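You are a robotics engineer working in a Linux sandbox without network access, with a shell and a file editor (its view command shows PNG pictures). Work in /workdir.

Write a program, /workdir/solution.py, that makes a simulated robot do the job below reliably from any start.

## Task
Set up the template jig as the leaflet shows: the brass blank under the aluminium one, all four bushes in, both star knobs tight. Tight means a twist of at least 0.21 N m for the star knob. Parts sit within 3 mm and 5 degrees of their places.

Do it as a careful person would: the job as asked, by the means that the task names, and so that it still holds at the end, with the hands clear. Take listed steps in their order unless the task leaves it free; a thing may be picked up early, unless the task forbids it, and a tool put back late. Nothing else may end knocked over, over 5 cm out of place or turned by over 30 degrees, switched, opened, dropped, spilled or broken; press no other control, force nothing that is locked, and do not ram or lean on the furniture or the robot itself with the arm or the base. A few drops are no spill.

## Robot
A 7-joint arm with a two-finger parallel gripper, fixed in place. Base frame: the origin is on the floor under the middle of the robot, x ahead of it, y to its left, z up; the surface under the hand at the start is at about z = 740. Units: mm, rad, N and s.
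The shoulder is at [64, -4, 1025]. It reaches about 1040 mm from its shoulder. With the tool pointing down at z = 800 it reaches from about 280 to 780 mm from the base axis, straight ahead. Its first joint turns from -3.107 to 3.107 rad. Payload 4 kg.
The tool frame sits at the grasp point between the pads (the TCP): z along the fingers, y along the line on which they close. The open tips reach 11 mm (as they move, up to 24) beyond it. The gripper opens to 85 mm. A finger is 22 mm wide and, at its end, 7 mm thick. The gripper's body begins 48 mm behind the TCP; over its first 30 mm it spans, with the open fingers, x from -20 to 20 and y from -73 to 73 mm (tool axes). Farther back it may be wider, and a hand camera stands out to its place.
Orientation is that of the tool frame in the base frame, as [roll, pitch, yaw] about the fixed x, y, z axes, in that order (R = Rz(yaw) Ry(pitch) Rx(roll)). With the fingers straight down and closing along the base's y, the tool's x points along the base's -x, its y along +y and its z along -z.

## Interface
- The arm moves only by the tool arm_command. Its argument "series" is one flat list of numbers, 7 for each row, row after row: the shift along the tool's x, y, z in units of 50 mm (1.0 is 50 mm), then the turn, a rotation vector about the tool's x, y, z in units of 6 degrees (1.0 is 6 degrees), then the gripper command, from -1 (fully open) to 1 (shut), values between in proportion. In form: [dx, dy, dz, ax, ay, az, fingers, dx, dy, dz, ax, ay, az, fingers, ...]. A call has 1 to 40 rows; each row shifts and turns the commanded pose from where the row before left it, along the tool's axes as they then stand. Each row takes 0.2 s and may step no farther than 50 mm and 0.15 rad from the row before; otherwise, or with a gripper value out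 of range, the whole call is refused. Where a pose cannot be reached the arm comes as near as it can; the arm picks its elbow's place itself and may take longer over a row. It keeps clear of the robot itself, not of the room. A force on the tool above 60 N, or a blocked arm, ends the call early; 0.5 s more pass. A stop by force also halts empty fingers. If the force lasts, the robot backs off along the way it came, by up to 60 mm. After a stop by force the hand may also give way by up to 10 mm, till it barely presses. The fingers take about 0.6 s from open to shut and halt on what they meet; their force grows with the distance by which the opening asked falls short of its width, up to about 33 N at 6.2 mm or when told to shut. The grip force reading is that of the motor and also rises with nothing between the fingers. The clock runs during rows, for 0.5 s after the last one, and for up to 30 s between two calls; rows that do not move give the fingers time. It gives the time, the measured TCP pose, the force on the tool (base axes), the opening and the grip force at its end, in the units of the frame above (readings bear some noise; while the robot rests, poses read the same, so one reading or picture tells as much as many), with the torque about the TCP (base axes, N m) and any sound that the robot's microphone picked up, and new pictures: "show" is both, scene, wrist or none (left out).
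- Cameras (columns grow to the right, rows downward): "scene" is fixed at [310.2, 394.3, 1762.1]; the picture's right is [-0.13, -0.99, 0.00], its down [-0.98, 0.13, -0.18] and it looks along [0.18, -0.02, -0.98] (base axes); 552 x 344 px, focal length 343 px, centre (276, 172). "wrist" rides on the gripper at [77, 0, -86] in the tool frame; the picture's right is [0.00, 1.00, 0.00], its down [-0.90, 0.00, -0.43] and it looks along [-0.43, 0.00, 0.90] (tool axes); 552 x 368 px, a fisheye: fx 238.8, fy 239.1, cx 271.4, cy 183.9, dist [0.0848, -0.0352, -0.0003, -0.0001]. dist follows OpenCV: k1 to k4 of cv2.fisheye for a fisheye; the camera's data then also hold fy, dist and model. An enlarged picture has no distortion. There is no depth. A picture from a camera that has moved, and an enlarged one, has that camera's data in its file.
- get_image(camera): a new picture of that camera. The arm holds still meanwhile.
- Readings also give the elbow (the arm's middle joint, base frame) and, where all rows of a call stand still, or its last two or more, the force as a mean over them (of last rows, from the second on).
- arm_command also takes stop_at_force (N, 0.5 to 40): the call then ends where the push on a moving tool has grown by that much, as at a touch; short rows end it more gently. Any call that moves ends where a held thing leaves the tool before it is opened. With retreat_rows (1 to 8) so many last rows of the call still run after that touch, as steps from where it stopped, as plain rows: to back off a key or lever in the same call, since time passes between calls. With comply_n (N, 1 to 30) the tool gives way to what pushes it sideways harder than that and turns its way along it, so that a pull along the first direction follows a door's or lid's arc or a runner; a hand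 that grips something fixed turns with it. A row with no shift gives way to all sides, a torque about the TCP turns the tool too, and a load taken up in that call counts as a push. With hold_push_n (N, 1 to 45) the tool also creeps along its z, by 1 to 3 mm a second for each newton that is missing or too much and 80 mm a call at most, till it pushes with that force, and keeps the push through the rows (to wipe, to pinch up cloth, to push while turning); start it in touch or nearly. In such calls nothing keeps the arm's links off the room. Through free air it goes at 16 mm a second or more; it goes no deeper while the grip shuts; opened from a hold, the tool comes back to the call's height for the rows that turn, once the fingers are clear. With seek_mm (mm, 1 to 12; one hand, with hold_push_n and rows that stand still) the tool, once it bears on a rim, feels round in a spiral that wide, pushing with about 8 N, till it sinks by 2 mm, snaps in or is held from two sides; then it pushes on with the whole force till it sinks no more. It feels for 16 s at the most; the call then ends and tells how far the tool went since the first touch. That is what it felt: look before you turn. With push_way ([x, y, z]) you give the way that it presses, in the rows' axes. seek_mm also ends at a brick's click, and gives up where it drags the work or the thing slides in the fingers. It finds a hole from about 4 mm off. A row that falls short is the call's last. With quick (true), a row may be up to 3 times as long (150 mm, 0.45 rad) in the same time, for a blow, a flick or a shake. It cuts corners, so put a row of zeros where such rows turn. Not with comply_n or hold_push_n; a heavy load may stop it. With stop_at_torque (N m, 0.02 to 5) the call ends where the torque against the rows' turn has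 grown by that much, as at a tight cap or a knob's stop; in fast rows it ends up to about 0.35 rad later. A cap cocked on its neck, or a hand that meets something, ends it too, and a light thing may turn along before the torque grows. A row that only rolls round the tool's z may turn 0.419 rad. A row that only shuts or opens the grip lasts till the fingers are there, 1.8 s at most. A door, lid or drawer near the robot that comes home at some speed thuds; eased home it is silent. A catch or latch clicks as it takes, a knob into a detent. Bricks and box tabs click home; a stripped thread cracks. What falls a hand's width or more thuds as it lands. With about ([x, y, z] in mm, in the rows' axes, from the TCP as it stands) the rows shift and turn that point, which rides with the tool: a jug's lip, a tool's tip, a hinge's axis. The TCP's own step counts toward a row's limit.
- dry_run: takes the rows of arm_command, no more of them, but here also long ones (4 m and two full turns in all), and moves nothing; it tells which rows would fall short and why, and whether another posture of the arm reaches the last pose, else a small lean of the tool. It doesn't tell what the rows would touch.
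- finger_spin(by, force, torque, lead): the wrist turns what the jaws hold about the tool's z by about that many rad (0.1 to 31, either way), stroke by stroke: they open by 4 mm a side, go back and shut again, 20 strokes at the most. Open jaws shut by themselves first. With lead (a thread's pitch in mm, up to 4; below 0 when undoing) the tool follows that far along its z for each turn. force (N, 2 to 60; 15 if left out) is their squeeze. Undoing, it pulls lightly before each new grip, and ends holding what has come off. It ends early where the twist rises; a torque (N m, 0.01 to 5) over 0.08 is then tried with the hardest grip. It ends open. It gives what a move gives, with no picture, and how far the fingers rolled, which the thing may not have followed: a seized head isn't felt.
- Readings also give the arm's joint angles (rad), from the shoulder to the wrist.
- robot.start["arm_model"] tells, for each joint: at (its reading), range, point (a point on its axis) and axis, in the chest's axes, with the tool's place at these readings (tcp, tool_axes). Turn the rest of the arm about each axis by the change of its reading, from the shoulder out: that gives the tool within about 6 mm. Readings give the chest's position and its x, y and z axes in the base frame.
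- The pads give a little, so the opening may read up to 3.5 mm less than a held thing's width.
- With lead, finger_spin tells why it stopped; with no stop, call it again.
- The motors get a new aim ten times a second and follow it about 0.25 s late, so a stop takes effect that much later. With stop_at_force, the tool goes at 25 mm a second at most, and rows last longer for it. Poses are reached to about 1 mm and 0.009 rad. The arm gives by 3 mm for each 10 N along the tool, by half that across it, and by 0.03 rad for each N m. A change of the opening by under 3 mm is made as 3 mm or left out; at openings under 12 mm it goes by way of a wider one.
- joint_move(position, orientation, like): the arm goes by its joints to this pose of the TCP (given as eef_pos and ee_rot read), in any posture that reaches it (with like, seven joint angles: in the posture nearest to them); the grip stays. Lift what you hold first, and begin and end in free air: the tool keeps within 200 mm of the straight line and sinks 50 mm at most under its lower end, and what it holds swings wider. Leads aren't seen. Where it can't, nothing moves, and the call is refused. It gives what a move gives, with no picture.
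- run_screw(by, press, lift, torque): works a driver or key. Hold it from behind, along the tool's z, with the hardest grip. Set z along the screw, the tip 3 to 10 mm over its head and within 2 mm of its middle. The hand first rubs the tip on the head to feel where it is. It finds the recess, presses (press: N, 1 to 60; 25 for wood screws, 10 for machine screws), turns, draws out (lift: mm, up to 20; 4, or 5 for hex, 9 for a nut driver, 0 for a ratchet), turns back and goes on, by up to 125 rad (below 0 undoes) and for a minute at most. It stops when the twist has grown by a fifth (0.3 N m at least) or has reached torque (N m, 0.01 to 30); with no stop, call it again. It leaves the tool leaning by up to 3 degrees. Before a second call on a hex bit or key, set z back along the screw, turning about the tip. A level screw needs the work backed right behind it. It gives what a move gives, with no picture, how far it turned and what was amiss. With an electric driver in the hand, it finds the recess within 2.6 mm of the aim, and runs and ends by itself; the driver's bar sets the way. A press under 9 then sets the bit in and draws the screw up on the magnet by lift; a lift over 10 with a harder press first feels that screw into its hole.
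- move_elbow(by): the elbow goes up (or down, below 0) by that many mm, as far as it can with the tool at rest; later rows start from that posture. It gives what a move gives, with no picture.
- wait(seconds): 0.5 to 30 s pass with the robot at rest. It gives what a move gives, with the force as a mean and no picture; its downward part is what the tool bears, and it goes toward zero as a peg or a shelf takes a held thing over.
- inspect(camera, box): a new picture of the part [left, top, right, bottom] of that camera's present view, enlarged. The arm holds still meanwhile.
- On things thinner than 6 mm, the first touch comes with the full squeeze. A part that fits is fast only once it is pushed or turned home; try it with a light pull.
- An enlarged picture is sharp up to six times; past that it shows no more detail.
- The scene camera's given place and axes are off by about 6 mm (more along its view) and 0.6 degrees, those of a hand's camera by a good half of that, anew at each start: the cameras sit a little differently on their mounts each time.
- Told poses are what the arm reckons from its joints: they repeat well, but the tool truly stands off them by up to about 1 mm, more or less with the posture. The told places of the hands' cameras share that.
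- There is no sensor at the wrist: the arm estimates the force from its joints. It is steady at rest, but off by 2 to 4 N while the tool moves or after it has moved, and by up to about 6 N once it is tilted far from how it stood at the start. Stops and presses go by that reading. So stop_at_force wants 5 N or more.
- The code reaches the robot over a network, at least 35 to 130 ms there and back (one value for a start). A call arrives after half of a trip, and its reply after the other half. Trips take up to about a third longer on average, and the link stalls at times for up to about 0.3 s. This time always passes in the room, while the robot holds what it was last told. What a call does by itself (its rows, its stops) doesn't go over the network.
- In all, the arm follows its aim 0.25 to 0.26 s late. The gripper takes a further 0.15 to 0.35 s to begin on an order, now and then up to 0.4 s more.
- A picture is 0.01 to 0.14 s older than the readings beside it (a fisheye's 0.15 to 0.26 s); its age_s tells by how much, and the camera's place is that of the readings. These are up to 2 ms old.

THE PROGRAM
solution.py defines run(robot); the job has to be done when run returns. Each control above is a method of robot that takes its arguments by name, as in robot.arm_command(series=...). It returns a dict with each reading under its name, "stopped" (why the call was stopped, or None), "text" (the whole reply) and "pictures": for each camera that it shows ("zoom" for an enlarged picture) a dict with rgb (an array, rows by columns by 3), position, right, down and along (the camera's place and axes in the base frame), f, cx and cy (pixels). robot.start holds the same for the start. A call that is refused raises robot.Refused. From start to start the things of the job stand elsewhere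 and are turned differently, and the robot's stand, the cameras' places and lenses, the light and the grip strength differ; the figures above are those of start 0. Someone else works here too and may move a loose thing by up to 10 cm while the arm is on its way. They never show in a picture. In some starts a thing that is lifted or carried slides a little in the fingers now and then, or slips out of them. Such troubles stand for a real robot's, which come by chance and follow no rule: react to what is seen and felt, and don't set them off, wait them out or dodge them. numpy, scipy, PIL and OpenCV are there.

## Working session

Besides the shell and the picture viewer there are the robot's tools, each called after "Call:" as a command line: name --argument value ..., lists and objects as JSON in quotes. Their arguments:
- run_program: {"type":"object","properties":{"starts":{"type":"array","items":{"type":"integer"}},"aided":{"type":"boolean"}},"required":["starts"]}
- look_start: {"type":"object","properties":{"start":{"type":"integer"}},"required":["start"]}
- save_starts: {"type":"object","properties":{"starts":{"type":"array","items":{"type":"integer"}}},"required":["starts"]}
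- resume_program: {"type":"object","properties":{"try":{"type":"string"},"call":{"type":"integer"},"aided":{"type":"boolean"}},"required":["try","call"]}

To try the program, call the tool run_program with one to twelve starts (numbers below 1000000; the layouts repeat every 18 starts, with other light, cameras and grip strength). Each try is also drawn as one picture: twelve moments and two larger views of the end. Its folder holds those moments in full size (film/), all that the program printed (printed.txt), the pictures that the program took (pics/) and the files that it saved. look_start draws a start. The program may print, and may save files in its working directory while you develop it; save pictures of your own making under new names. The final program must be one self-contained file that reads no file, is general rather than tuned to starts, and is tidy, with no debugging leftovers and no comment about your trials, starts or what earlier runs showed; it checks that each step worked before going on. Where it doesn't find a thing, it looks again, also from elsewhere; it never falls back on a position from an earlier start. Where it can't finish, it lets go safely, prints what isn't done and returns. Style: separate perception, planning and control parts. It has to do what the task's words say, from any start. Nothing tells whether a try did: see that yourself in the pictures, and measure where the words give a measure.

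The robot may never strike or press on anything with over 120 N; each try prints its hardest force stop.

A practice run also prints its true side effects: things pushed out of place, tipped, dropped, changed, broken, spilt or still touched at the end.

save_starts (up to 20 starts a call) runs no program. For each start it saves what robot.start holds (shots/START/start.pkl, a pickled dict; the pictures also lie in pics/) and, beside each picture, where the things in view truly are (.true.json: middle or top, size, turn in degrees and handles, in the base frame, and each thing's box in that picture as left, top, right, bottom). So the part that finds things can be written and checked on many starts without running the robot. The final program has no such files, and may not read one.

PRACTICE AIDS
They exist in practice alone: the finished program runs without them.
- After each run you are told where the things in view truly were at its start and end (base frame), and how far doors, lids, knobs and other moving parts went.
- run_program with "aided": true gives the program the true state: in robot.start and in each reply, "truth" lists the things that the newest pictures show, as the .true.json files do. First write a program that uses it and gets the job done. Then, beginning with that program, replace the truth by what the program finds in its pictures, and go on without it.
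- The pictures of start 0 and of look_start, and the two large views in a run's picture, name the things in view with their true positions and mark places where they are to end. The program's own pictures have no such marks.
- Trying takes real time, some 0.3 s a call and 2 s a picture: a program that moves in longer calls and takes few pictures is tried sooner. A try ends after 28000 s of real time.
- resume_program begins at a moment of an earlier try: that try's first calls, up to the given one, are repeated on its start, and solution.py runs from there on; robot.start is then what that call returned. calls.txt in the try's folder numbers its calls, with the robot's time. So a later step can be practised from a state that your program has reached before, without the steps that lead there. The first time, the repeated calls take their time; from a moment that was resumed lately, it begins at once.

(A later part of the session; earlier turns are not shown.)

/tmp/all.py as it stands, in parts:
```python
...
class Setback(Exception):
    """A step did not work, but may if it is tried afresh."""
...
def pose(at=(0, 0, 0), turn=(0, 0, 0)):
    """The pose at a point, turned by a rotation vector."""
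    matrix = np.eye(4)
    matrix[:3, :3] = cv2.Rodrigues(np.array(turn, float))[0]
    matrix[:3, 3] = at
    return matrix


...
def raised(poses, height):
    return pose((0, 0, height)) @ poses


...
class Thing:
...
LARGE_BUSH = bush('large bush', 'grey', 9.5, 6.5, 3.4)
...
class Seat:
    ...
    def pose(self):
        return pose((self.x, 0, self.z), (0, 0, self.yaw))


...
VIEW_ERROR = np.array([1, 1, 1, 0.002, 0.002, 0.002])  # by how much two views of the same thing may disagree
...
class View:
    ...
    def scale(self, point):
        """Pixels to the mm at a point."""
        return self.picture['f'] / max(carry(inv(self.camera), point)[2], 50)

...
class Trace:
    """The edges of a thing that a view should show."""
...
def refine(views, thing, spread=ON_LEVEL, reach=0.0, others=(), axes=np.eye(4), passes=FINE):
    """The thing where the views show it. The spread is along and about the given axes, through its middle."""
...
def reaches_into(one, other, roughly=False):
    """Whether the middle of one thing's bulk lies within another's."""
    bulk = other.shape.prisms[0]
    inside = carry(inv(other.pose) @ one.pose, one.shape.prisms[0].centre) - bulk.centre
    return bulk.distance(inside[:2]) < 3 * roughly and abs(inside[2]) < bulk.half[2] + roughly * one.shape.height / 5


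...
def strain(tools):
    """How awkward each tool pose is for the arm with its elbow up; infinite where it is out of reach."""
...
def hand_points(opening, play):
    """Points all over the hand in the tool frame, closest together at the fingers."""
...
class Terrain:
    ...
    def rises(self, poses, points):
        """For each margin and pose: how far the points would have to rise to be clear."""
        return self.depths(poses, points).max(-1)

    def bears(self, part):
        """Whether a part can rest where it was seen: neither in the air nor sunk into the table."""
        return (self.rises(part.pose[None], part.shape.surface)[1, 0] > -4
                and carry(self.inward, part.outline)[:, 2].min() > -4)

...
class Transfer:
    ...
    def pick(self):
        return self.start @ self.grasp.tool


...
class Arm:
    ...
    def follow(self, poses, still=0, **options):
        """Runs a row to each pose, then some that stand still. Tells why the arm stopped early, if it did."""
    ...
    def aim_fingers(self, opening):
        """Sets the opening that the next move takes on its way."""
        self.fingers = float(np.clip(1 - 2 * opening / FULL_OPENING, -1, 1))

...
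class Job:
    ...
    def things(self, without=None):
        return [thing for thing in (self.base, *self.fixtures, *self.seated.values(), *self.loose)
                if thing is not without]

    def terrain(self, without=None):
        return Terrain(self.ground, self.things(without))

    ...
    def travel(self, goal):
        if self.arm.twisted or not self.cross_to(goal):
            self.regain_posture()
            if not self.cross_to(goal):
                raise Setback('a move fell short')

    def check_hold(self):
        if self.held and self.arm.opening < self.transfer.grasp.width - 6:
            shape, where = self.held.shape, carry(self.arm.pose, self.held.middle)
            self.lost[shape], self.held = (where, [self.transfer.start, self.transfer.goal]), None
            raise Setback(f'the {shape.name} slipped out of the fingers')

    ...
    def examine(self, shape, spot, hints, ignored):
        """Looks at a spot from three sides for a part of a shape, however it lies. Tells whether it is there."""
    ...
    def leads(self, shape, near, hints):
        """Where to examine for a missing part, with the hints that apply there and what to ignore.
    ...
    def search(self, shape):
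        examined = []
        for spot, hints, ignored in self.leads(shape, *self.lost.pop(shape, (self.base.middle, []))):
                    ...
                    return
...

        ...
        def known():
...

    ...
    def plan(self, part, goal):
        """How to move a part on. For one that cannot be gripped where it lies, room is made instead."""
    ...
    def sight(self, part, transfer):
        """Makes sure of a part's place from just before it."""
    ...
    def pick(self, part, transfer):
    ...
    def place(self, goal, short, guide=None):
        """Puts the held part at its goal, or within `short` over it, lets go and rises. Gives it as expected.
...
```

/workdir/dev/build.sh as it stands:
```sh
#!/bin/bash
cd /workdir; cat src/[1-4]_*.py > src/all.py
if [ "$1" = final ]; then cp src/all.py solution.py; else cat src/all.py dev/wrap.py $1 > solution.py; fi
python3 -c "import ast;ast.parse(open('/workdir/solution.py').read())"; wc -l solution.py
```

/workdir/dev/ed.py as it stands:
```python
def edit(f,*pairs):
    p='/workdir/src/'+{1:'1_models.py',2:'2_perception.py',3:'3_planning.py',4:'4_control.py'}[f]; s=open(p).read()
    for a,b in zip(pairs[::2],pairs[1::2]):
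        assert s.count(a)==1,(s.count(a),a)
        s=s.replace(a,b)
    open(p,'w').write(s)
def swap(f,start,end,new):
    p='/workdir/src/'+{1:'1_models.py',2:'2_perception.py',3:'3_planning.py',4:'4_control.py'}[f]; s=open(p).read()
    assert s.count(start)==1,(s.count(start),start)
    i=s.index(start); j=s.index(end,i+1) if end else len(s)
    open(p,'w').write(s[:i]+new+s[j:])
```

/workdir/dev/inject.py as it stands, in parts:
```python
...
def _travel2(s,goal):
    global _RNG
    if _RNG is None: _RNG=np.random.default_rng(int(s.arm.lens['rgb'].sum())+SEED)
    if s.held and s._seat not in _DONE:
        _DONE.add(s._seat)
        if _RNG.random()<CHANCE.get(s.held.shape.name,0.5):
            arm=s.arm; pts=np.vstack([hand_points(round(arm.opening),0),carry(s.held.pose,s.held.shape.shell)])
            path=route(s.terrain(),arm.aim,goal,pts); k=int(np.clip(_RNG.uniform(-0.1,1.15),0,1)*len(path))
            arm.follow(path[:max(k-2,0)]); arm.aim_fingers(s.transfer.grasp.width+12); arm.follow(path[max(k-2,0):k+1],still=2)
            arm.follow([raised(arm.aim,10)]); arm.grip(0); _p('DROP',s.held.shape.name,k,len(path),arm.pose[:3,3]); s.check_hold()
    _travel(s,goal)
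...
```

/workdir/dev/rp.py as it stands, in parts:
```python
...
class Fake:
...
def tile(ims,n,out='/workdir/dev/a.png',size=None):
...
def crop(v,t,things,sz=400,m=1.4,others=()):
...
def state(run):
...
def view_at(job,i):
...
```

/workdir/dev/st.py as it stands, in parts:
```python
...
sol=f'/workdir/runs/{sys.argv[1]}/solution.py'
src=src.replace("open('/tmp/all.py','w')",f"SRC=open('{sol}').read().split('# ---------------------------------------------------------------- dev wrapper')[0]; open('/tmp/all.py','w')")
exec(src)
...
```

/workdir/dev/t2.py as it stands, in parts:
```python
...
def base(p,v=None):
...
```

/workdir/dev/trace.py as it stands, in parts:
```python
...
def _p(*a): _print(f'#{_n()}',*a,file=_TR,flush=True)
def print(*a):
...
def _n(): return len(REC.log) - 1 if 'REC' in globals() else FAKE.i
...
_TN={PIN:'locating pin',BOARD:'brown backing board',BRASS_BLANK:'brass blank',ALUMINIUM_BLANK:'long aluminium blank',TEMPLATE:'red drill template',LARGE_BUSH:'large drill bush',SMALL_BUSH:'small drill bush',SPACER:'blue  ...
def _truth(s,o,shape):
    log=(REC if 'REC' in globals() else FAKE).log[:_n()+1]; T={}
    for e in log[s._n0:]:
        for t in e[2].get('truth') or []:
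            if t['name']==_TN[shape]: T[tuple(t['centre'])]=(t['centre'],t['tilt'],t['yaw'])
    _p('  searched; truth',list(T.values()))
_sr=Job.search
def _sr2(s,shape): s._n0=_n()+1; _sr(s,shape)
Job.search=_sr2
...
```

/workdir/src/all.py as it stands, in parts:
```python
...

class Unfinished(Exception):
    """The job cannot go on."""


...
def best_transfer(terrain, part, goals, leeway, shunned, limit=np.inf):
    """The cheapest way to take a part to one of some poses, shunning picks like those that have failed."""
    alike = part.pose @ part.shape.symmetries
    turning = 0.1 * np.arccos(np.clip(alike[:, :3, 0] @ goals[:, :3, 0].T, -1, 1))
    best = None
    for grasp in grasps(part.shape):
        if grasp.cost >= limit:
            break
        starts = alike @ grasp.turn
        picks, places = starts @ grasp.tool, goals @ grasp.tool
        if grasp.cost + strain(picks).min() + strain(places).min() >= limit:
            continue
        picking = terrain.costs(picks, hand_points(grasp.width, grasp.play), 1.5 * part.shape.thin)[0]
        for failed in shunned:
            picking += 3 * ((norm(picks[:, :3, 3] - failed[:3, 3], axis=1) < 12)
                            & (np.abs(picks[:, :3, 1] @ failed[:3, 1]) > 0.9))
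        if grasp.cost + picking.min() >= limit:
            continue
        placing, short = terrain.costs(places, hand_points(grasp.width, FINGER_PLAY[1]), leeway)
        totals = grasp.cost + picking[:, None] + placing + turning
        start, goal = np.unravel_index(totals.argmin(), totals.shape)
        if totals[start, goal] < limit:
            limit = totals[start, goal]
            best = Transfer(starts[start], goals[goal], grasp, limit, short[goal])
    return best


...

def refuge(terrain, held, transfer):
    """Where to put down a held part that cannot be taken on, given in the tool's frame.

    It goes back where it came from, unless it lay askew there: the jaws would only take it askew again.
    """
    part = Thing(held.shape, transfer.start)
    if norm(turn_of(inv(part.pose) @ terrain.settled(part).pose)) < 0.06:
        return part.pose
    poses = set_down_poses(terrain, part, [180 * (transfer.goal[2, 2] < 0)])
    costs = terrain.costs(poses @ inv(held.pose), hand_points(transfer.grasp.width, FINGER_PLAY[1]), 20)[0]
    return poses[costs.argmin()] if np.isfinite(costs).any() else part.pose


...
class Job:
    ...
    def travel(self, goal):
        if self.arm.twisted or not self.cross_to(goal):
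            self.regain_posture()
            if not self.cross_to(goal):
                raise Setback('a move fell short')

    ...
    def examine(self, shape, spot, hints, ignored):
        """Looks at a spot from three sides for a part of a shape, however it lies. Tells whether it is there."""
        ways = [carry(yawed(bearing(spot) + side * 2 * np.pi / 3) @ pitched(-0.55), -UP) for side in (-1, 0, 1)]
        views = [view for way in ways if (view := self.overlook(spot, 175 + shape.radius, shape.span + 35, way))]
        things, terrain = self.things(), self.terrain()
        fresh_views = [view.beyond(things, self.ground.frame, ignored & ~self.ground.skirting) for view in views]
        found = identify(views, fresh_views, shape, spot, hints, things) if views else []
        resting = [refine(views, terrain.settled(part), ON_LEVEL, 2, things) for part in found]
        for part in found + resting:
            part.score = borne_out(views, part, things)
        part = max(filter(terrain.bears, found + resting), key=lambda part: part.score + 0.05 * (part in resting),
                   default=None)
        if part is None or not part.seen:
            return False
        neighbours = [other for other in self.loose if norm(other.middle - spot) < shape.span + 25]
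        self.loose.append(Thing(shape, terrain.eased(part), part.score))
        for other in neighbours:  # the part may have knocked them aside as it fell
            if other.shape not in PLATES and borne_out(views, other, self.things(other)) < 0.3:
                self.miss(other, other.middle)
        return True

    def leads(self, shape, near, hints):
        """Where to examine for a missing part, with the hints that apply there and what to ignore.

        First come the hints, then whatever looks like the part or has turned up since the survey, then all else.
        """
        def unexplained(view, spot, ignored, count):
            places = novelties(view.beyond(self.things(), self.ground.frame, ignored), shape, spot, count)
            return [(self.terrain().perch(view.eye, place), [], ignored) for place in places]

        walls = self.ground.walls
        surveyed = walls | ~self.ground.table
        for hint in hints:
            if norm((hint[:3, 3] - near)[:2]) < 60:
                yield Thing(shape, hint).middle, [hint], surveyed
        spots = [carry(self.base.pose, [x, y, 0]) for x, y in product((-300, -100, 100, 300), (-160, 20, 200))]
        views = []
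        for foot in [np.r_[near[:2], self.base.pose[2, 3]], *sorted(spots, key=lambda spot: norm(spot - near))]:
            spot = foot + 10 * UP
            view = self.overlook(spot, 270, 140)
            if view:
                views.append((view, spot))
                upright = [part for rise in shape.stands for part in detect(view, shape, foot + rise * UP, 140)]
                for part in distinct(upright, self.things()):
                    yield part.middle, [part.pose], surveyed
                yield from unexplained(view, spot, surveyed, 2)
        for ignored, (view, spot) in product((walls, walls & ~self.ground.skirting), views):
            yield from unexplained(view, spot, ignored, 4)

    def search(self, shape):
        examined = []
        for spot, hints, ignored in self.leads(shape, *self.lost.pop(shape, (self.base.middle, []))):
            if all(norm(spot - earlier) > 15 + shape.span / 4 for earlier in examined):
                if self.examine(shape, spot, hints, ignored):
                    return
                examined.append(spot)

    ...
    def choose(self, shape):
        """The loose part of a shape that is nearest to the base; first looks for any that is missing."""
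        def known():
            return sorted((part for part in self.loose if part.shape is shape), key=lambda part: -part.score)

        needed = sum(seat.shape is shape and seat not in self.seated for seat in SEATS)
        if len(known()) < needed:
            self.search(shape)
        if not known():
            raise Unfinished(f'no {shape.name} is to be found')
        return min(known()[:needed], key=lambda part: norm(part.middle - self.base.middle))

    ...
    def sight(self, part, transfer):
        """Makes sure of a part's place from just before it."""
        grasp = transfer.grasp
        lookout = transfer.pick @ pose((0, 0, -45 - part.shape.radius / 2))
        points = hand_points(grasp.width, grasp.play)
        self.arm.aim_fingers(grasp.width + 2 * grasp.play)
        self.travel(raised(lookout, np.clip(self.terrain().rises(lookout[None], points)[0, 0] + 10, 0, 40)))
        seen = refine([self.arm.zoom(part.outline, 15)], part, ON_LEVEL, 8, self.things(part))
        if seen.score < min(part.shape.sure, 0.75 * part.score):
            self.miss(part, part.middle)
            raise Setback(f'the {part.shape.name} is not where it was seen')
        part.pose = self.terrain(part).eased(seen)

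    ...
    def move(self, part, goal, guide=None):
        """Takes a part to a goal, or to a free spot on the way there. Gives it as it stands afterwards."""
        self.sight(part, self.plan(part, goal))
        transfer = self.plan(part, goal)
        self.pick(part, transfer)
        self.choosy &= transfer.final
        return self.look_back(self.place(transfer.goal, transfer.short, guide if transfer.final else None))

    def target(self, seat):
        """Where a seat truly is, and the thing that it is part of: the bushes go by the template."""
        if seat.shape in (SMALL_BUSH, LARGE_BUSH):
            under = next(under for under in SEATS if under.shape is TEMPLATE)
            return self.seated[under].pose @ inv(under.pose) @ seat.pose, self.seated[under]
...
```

View /workdir/dev/a.png

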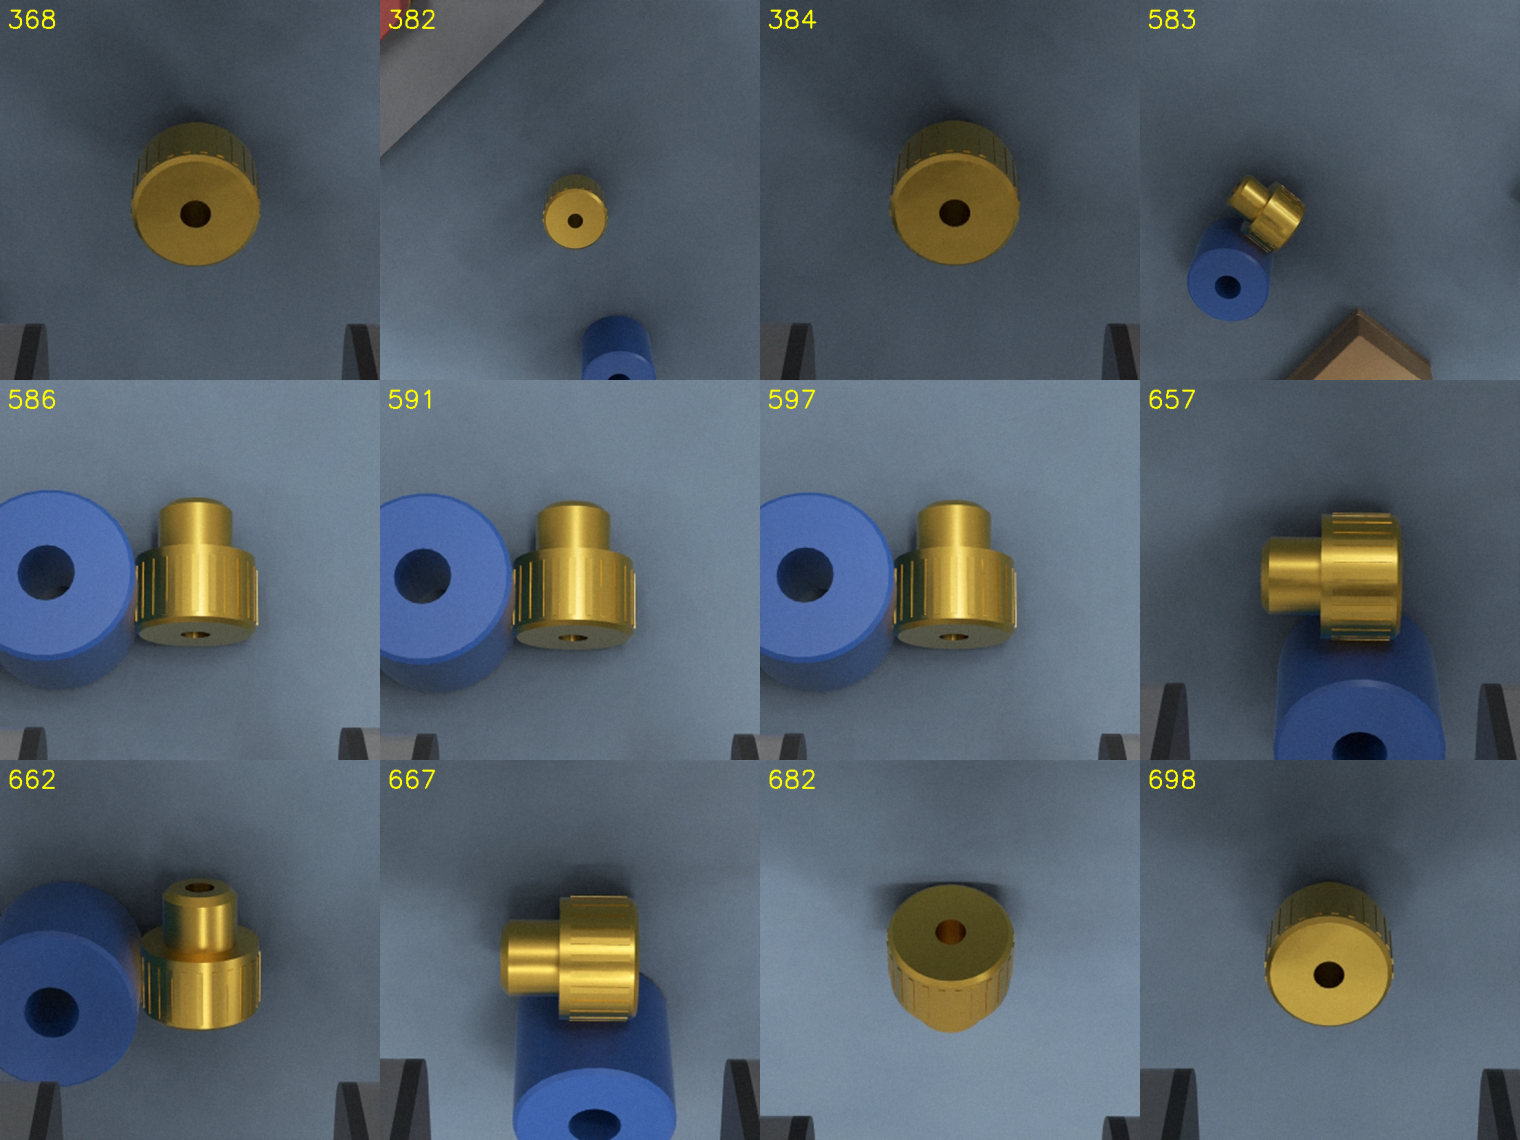

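```bash
cd /workdir; export OMP_NUM_THREADS=1; sed -n '16,52p' runs/050_start138/trace.txt | cut -c1-150; grep -n "spacer" runs/050_start138/trace.txt | cut -c1-170; (python3 dev/st.py 050_start138 209 | tail -1)
```

```text
#77 PICK backing board at [658.42 189.89 755.15] tilt 0.1 cost 0.8 lean 0.1/0.0 play 6.0 short 4.3  sight 0.79
#85 DROP backing board 5 7 [532.3 244.  828.8]
#85 Trying again: the backing board slipped out of the fingers.
#92   examine backing board [501. 260. 759.] h1 -> none 0.00
#94   overlook [532. 245. 750.] True
#100   examine backing board [586. 225. 743.] h1 -> [585.44 225.15 743.1 ] 0.77 tilt 0.0
#100   searched; truth []
#103   wipe [-1.42 57.98  0.  ] [566.6 189.6 764.4] [-4.2, -4.1, 1.7] 
#104   miss backing board [585. 225. 743.] 0.78
#104 Trying again: the backing board had to be pushed into the open.
#106   overlook [584. 284. 750.] True
#112   examine backing board [583. 273. 743.] h1 -> [582.71 272.93 743.  ] 0.79 tilt 0.0
#112   searched; truth []
#115   wipe [-1.01 57.99  0.  ] [592.2 239.3 764.3] [-2.2, -4.7, 2.7] 
#116   miss backing board [583. 273. 743.] 0.82
#116 Trying again: the backing board had to be pushed into the open.
#119   overlook [582. 332. 750.] True
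#125   miss small bush [581. 394. 749.] 0.16
#125   examine backing board [581. 321. 743.] h1 -> [581.07 320.99 742.9 ] 0.83 tilt 0.1
#125   searched; truth []
#128   wipe [-23.    -0.45   0.  ] [613.  257.5 767. ] [0.4, -1.3, -1.2] stopped in row 7: th
#129   miss backing board [581. 321. 743.] 0.57
#129 Trying again: the backing board had to be pushed into the open.
#131   overlook [568. 322. 750.] True
#137   examine backing board [575. 322. 743.] h1 -> [576.67 321.99 743.3 ] 0.77 tilt 0.1
#137   searched; truth []
#140   wipe [ 0.03 58.    0.  ] [570.2 285.6 764.4] [-1.8, -4.4, 1.6] 
#141   miss backing board [577. 322. 743.] 0.84
#141 Trying again: the backing board had to be pushed into the open.
#143   overlook [576. 380. 750.] True
#149   miss heel spacer [599. 457. 750.] 0.19
#149   examine backing board [576. 368. 743.] h1 -> [577.16 368.44 742.97] 0.78 tilt 0.1
#149   searched; truth []
#151 PICK backing board at [577.48 368.43 742.67] tilt 0.1 cost 16.0 lean 0.1/0.0 play 6.0 short 0.0  sight 0.80
#157   hand 0.57 off [-0.88 -0.4  -0.5 ] [-0.  -0.   0.7] guide 0.23 [0. 0.]
#160   down [ 0.51  0.04 -0.08] of 39.0 F [-2.8, -1.1, 5.2] 
#164   back 0.72 off [0.65 0.43 0.27] [ 0.  -0.  -0.3]
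46:#149   miss heel spacer [599. 457. 750.] 0.19
227:#786   examine heel spacer [597. 470. 750.] h1 -> [596.41 469.78 750.26] 0.73 tilt 0.0
229:#788 PICK heel spacer at [369.31 212.66 749.92] tilt 0.0 cost 1.2 lean 0.0/0.0 play 6.0 short 0.0  sight 0.69
230:#795 DROP heel spacer 0 10 [369.1 214.4 822.9]
231:#795 Trying again: the heel spacer slipped out of the fingers.
232:#802   examine heel spacer [369. 213. 750.] h1 -> [370.49 213.32 750.05] 0.72 tilt 0.0
234:#804 PICK heel spacer at [370.88 213.08 750.01] tilt 0.0 cost 1.2 lean 0.0/0.0 play 6.0 short 0.0  sight 0.70
238:#818 PICK heel spacer at [596.36 469.82 750.25] tilt 0.0 cost 1.5 lean 0.0/0.0 play 6.0 short 0.0  sight 0.68
log ended 210
```

```bash
cd /workdir; export OMP_NUM_THREADS=1; cat > /tmp/e.py <<'E'
import sys; sys.path.insert(0,'/workdir/dev')
from ed import *
edit(1,'''class Unfinished(Exception):''','''class FellShort(Setback):
    """The arm did not get to a pose."""


class Unfinished(Exception):''')
edit(3,'''        for failed in shunned:
            picking += 3 * ((norm(picks[:, :3, 3] - failed[:3, 3], axis=1) < 12)
                            & (np.abs(picks[:, :3, 1] @ failed[:3, 1]) > 0.9))
''','''        picking += 3 * sum((norm(picks[:, :3, 3] - failed[:3, 3], axis=1) < 12)
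                           & (np.abs(picks[:, :3, 1] @ failed[:3, 1]) > 0.9) for failed in shunned) ** 2
''','''def refuge(terrain''','''def lookout(terrain, part, transfer):
    """A tool pose just before a pick, from which to make sure of the part's place."""
    tool = transfer.pick @ pose((0, 0, -45 - part.shape.radius / 2))
    rise = terrain.rises(tool[None], hand_points(transfer.grasp.width, transfer.grasp.play))[0, 0]
    tool = raised(tool, np.clip(rise + 10, 0, 40))
    return tool if np.isfinite(strain(tool[None])[0]) else raised(transfer.pick, 60)


def refuge(terrain''')
edit(4,'''raise Setback('a move fell short')''','''raise FellShort('a move fell short')''',
'''        part = max(filter(terrain.bears, found + resting), key=lambda part: part.score + 0.05 * (part in resting),
                   default=None)
''','''        possible = [part for part in found + resting if terrain.bears(part)
                    and not any(reaches_into(part, other) for other in things if other not in self.loose)]
        part = max(possible, key=lambda part: part.score + 0.05 * (part in resting), default=None)
''',
'''    def leads(self, shape, near, hints):''','''    def leads(self, shape, near, hints, reach):''',
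'''        views = []
        for foot in [np.r_[near[:2], self.base.pose[2, 3]], *sorted(spots, key=lambda spot: norm(spot - near))]:
''','''        spots = sorted((spot for spot in spots if norm(spot - near) < reach), key=lambda spot: norm(spot - near))
        views = []
        for foot in [np.r_[near[:2], self.base.pose[2, 3]], *spots]:
''','''        grasp = transfer.grasp
        lookout = transfer.pick @ pose((0, 0, -45 - part.shape.radius / 2))
        points = hand_points(grasp.width, grasp.play)
        self.arm.aim_fingers(grasp.width + 2 * grasp.play)
        self.travel(raised(lookout, np.clip(self.terrain().rises(lookout[None], points)[0, 0] + 10, 0, 40)))
''','''        self.arm.aim_fingers(transfer.grasp.width + 2 * transfer.grasp.play)
        self.travel(lookout(self.terrain(), part, transfer))
''','''        """Makes sure of a part's place from just before it."""
''','''        """Makes sure of a part's place."""
''',
'''            self.search(shape)
        if not known():''','''            self.search(shape)
        for knocked in list(self.lost):  # whatever has been knocked aside may now be in the fingers' way
            self.search(knocked, 90)
        if not known():''',
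'''        self.sight(part, self.plan(part, goal))
        transfer = self.plan(part, goal)
        self.pick(part, transfer)
''','''        transfer = self.plan(part, goal)
        try:
            self.sight(part, transfer)
            transfer = self.plan(part, goal)
            self.pick(part, transfer)
        except FellShort:
            self.shunned.append(transfer.pick)
            raise
''')
swap(4,'''    def search(self, shape):''','''    # ------''','''    def search(self, shape, reach=np.inf):
        """Looks for a missing part within some reach of where it was last."""
        near, hints = self.lost.pop(shape, (self.base.middle, []))
        examined = []
        for spot, *clues in self.leads(shape, near, hints, reach):
            if norm(spot - near) < reach and all(norm(spot - earlier) > 15 + shape.span / 4 for earlier in examined):
                if self.examine(shape, spot, *clues):
                    return
                examined.append(spot)
        self.lost[shape] = near, []

''')
s=open('/workdir/dev/trace.py').read()
s=s.replace("def _truth(s,o,shape):","def _truth(s,o,shape,*a):").replace("def _sr2(s,shape): s._n0=_n()+1; _sr(s,shape)","def _sr2(s,shape,*a): s._n0=_n()+1; _sr(s,shape,*a)").replace("_p('  searched; truth',list(T.values()))","_p('  searched',shape.name,*a,'LOST' if shape in s.lost else '')")
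open('/workdir/dev/trace.py','w').write(s)
s=open('/workdir/dev/inject.py').read()
s=s.replace("arm.follow(path[:max(k-2,0)]); arm.aim_fingers","arm.follow(path[:max(k-2,0)]); s.check_hold(); arm.aim_fingers").replace("SEED=4","SEED=4")
open('/workdir/dev/inject.py','w').write(s)
E
python3 /tmp/e.py; awk 'length>120' src/[1-4]*.py; python3 dev/st.py 050_start143 105 | tail -1; python3 dev/mkres.py 050_start143 'job.lost[LARGE_BUSH]=(np.array([141,-592,748.]),[]); last=3'; grep -n "^10[4-6] " runs/050_start143/calls.txt
```

```text
log ended 106
2028 solution.py
104:104 257.4 s arm_command
105:105 257.5 s inspect
106:106 285.6 s arm_command
```

Call:
resume_program --try "050_start143" --call 104

```text
start 143: the program ran to its end; ended at 318 s after 25 calls; force stops 0; side effects: none; picture: runs/051_start143/film.png
truly, at the start (base frame, mm): locating pin middle [522.0, -541.0, 766.0], turned 180.0 degrees; locating pin middle [478.0, -541.0, 766.0], turned 180.0 degrees; brown backing board middle [190.0, -658.0, 755.0], turned 180.0 degrees; brass blank middle [5.0, -486.0, 753.0], turned 180.0 degrees; long aluminium blank middle [5.0, -658.0, 753.0], turned 180.0 degrees; red drill template middle [5.0, -572.0, 756.0], turned 180.0 degrees; large drill bush middle [142.0, -592.0, 749.0], turned 5.0 degrees; small drill bush middle [89.0, -718.0, 749.0], turned 113.0 degrees; small drill bush middle [544.0, -432.0, 749.0], turned 145.0 degrees; large drill bush middle [327.0, -712.0, 749.0], turned 171.0 degrees; blue heel spacer middle [312.0, -407.0, 750.0], turned 34.0 degrees; strap clamp middle [457.0, -693.0, 745.0], turned -26.0 degrees; blue heel spacer middle [501.0, -427.0, 750.0], turned -77.0 degrees; strap clamp middle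 [348.0, -635.0, 745.0], turned -61.0 degrees; star knob middle [220.0, -585.0, 754.0], turned -159.0 degrees; star knob middle [591.0, -683.0, 754.0], turned 32.0 degrees
truly, at the end (base frame, mm): locating pin middle [313.0, -501.0, 766.0], turned 178.0 degrees; locating pin middle [207.0, -501.0, 766.0], turned -150.0 degrees; brown backing board middle [260.0, -501.0, 759.0], turned 180.0 degrees; brass blank middle [5.0, -486.0, 753.0], turned 180.0 degrees; long aluminium blank middle [5.0, -658.0, 753.0], turned 180.0 degrees; red drill template middle [5.0, -572.0, 756.0], turned 180.0 degrees; large drill bush middle [142.0, -592.0, 749.0], turned 5.0 degrees; small drill bush middle [544.0, -432.0, 749.0], turned 145.0 degrees; large drill bush middle [327.0, -712.0, 749.0], turned 171.0 degrees; blue heel spacer middle [312.0, -407.0, 750.0], turned 34.0 degrees; strap clamp middle [457.0, -693.0, 745.0], turned -26.0 degrees; blue heel spacer middle [501.0, -427.0, 750.0], turned -77.0 degrees; strap clamp middle [348.0, -635.0, 745.0], turned -61.0 degrees; star knob middle [220.0, -585.0, 754.0], turned -159.0 degrees; star knob middle [591.0, -683.0, 754.0], turned 32.0 degrees; template jig leaflet middle [244.0, -861.0, 873.0], turned 177.0 degrees
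Not done: brass blank not in place; aluminium blank not in place; drill template not in place; small bush not in place; small bush not in place; large bush not in place; large bush not in place; heel spacer not in place; heel spacer not in place; strap clamp not in place; strap clamp not in place; star knob not in place; star knob not in place; star knob not tight; star knob not tight
calls 26 real 41 cpu 13
```

```bash
cd /workdir; cut -c1-170 runs/051_start143/trace.txt | tail -32
```

```text
#2   overlook [ 141. -592.  749.] True
#8   examine large bush [ 135. -589.  769.] h0 -> [ 141.86 -591.89  748.72] 0.51 tilt 0.0
#8   searched large bush 90 
#10 PICK backing board at [ 209.38 -620.26  764.  ] tilt 20.5 cost 4.0 lean 23.6/12.0 play 6.0 short 5.0  sight 0.81
#17   hand 0.72 off [-1.06  0.17 -0.16] [-0.1  0.2 -0.2] guide 0.26 [ 0.48 -0.19]
#19   down [-0.42 -0.02  4.48] of 39.0 F [0.4, -0.4, 2.1] row 11:
#23   back 0.68 off [-0.86 -0.05  0.43] [0.  0.  0.1]
#25 Not done: brass blank not in place; aluminium blank not in place; drill template not in place; small bush not in place; small bush not in place; large bush not in pla
#25 calls 26 real 41 cpu 13
```

```bash
cd /workdir; export OMP_NUM_THREADS=1; cat > /tmp/v.py <<'E'
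exec(open('/workdir/dev/rp.py').read())
job=state('050_start143'); job.log=Fake('051_start143').log; 
views=[view_at(job,i) for i in (2,4,6,8)]
p=Thing(LARGE_BUSH,pose((141.86,-591.89,739.72))); things=job.things()
for v in views:
    r=refine([v],p,VIEW_ERROR,0,things); print(r.score,r.middle,Trace(v,p,things).share,v.scale(p.middle))
tile([crop(v,p,[(refine([v],p,VIEW_ERROR,0,things),(0,255,0))],400,2.2,things) for v in views],4)
E
python3 /tmp/v.py; grep -h "examine.*tilt" runs/04[35]_*/trace.txt runs/050*/trace.txt | awk '{print $3,$4,$(NF-2),$NF}' | sort -k3,3n | head -24 | tr '\n' ';'; echo;  grep -h "examine.*none" runs/04[35]_*/trace.txt runs/050*/trace.txt | awk '{print $3,$4,$NF}' | sort -k3,3nr | head -20 | tr '\n' ';'
```

```text
0.5529581182845222 [ 140.61 -591.47  748.83] 0.44144144144144143 1.5712945958244304
0.24325506536775354 [ 141.76 -592.57  748.67] 0.13178294573643412 5.0449624345027235
0.6623774214219719 [ 141.78 -591.9   748.79] 0.3515625 4.796916445294808
0.5984201411091429 [ 141.91 -591.86  748.83] 0.5503875968992248 4.819578442433964
locating pin 0.51 90.0;small bush 0.52 81.2;locating pin 0.53 90.0;locating pin 0.54 90.0;locating pin 0.54 90.0;strap clamp 0.54 0.1;small bush 0.55 90.0;locating pin 0.56 89.9;small bush 0.56 90.0;locating pin 0.57 90.0;small bush 0.57 90.0;locating pin 0.58 90.0;small bush 0.58 90.0;star knob 0.58 68.9;large bush 0.59 90.0;locating pin 0.59 66.3;star knob 0.59 68.9;star knob 0.59 90.0;locating pin 0.60 90.0;small bush 0.60 90.0;small bush 0.60 90.0;star knob 0.60 89.9;large bush 0.61 90.0;locating pin 0.61 89.9;
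small bush 0.48;small bush 0.47;small bush 0.46;star knob 0.46;star knob 0.45;strap clamp 0.45;small bush 0.44;star knob 0.43;star knob 0.43;star knob 0.42;star knob 0.40;star knob 0.40;small bush 0.39;star knob 0.39;star knob 0.39;small bush 0.38;small bush 0.37;star knob 0.37;strap clamp 0.37;small bush 0.36;
```

View /workdir/dev/a.png

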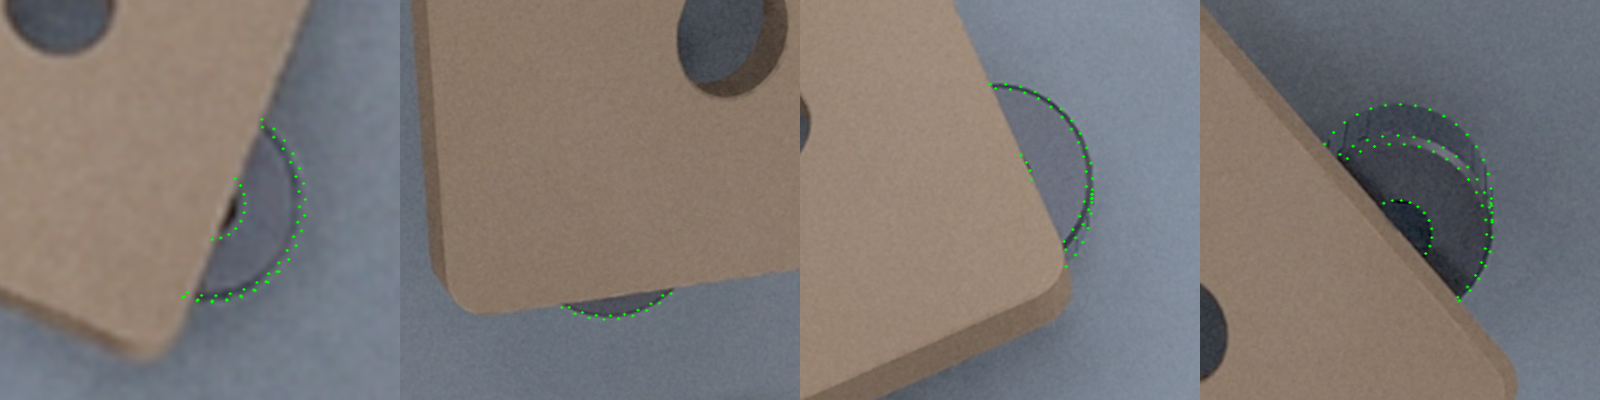

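```bash
cd /workdir; export OMP_NUM_THREADS=1; python3 dev/st.py 050_start138 141 | tail -1; python3 dev/mkres.py 050_start138 'job.lost[SMALL_BUSH]=(np.array([581,394,749.]),[]); job.lost[BOARD]=(np.array([576,380,743.]),[]); last=8'
```

```text
log ended 142
2028 solution.py
```

Call:
resume_program --try "050_start138" --call 141

```text
start 138: the program ran to its end; ended at 783 s after 164 calls; force stops 0; side effects: none; picture: runs/052_start138/film.png
truly, at the start (base frame, mm): locating pin middle [541.0, 522.0, 766.0], turned -90.0 degrees; locating pin middle [541.0, 478.0, 766.0], turned -90.0 degrees; brown backing board middle [658.0, 190.0, 755.0], turned -90.0 degrees; brass blank middle [486.0, 5.0, 753.0], turned -90.0 degrees; long aluminium blank middle [658.0, 5.0, 753.0], turned -90.0 degrees; red drill template middle [572.0, 5.0, 756.0], turned -90.0 degrees; large drill bush middle [703.0, 481.0, 749.0], turned 149.0 degrees; small drill bush middle [580.0, 394.0, 749.0], turned -66.0 degrees; small drill bush middle [415.0, 193.0, 749.0], turned 113.0 degrees; large drill bush middle [408.0, 393.0, 749.0], turned 77.0 degrees; blue heel spacer middle [369.0, 213.0, 750.0], turned 143.0 degrees; strap clamp middle [678.0, 399.0, 745.0], turned -41.0 degrees; blue heel spacer middle [598.0, 457.0, 750.0], turned -95.0 degrees; strap clamp middle [648.0, 559.0, 745.0], turned 164.0 degrees; star knob middle [679.0, 331.0, 754.0], turned 18.0 degrees; star knob middle [358.0, 369.0, 754.0], turned 48.0 degrees
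truly, at the end (base frame, mm): locating pin middle [501.0, 313.0, 766.0], turned -83.0 degrees; locating pin middle [501.0, 207.0, 767.0], turned -90.0 degrees; brown backing board middle [501.0, 261.0, 759.0], turned -90.0 degrees; long aluminium blank middle [502.0, 260.0, 766.0], turned -90.0 degrees; red drill template middle [502.0, 260.0, 772.0], turned -90.0 degrees; large drill bush middle [703.0, 481.0, 749.0], turned 149.0 degrees; small drill bush middle [502.0, 271.0, 777.0], turned -147.0 degrees; small drill bush middle [502.0, 249.0, 777.0], turned 112.0 degrees; large drill bush middle [408.0, 393.0, 749.0], turned 77.0 degrees; blue heel spacer middle [369.0, 213.0, 750.0], turned 143.0 degrees; strap clamp middle [678.0, 399.0, 745.0], turned -41.0 degrees; blue heel spacer middle [596.0, 470.0, 750.0], turned -107.0 degrees; strap clamp middle [648.0, 559.0, 745.0], turned 164.0 degrees; star knob middle [679.0, 331.0, 754.0], turned 18.0 degrees; star knob middle [358.0, 369.0, 754.0], turned 48.0 degrees; template jig leaflet middle [856.0, 302.0, 873.0], turned -94.0 degrees
Not done: large bush not in place; large bush not in place; heel spacer not in place; heel spacer not in place; strap clamp not in place; strap clamp not in place; star knob not in place; star knob not in place; star knob not tight; star knob not tight
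calls 165 real 308 cpu 111
```

```bash
cd /workdir; cut -c1-150 runs/052_start138/trace.txt | grep -v "hand\|down\|back" | tail -42
```

```text
#2   overlook [576. 380. 750.] True
#9   miss heel spacer [599. 457. 750.] 0.19
#11   overlook [581. 394. 750.] True
#17   examine small bush [599. 456. 752.] h0 -> none 0.32
#23   examine small bush [599. 478. 752.] h0 -> none 0.29
#25   overlook [521. 360. 750.] True
#31   examine small bush [579. 469. 752.] h0 -> none 0.36
#37   examine small bush [612. 437. 755.] h0 -> [599.62 450.58 747.56] 0.55 tilt 90.0
#37   searched small bush 90 
#39   overlook [599. 457. 750.] True
#45   examine heel spacer [596. 469. 750.] h1 -> [596.31 471.26 750.48] 0.73 tilt 0.0
#45   searched heel spacer 90 
#63 PICK brass blank at [486.42   4.47 753.28] tilt 0.2 cost 0.8 lean 0.2/0.0 play 6.0 short 4.3  sight 0.89
#77 PICK aluminium blank at [658.65   4.69 753.41] tilt 0.1 cost 0.8 lean 0.1/0.0 play 6.0 short 4.3  sight 0.91
#92 PICK drill template at [572.45   4.73 756.07] tilt 0.1 cost 0.8 lean 0.1/0.0 play 6.0 short 3.3  sight 0.77
#106 PICK small bush at [415.66 192.67 748.98] tilt 0.0 cost 0.9 lean 0.0/0.0 play 6.0 short 2.3  sight 0.74
#120 PICK small bush at [599.55 451.2  747.51] tilt 90.0 cost 8.6 lean 7.0/0.0 play 6.0 short 0.0 ASIDE sight 0.62
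#134 PICK small bush at [398.46 476.06 748.09] tilt 90.0 cost 9.0 lean 30.0/60.0 play 6.0 short 0.0 ASIDE sight 0.77
#149 PICK small bush at [269.   499.56 748.99] tilt 0.0 cost 0.9 lean 0.0/0.0 play 6.0 short 2.3  sight 0.80
#164 Not done: large bush not in place; large bush not in place; heel spacer not in place; heel spacer not in place; strap clamp not in place; strap c
#164 calls 165 real 308 cpu 111
```

```bash
cd /workdir; sed -i 's/^SEED=4/SEED=5/' dev/inject.py; dev/build.sh "dev/trace.py dev/inject.py"; cp src/all.py dev/vers/053_all.py
```

```text
2045 solution.py
```

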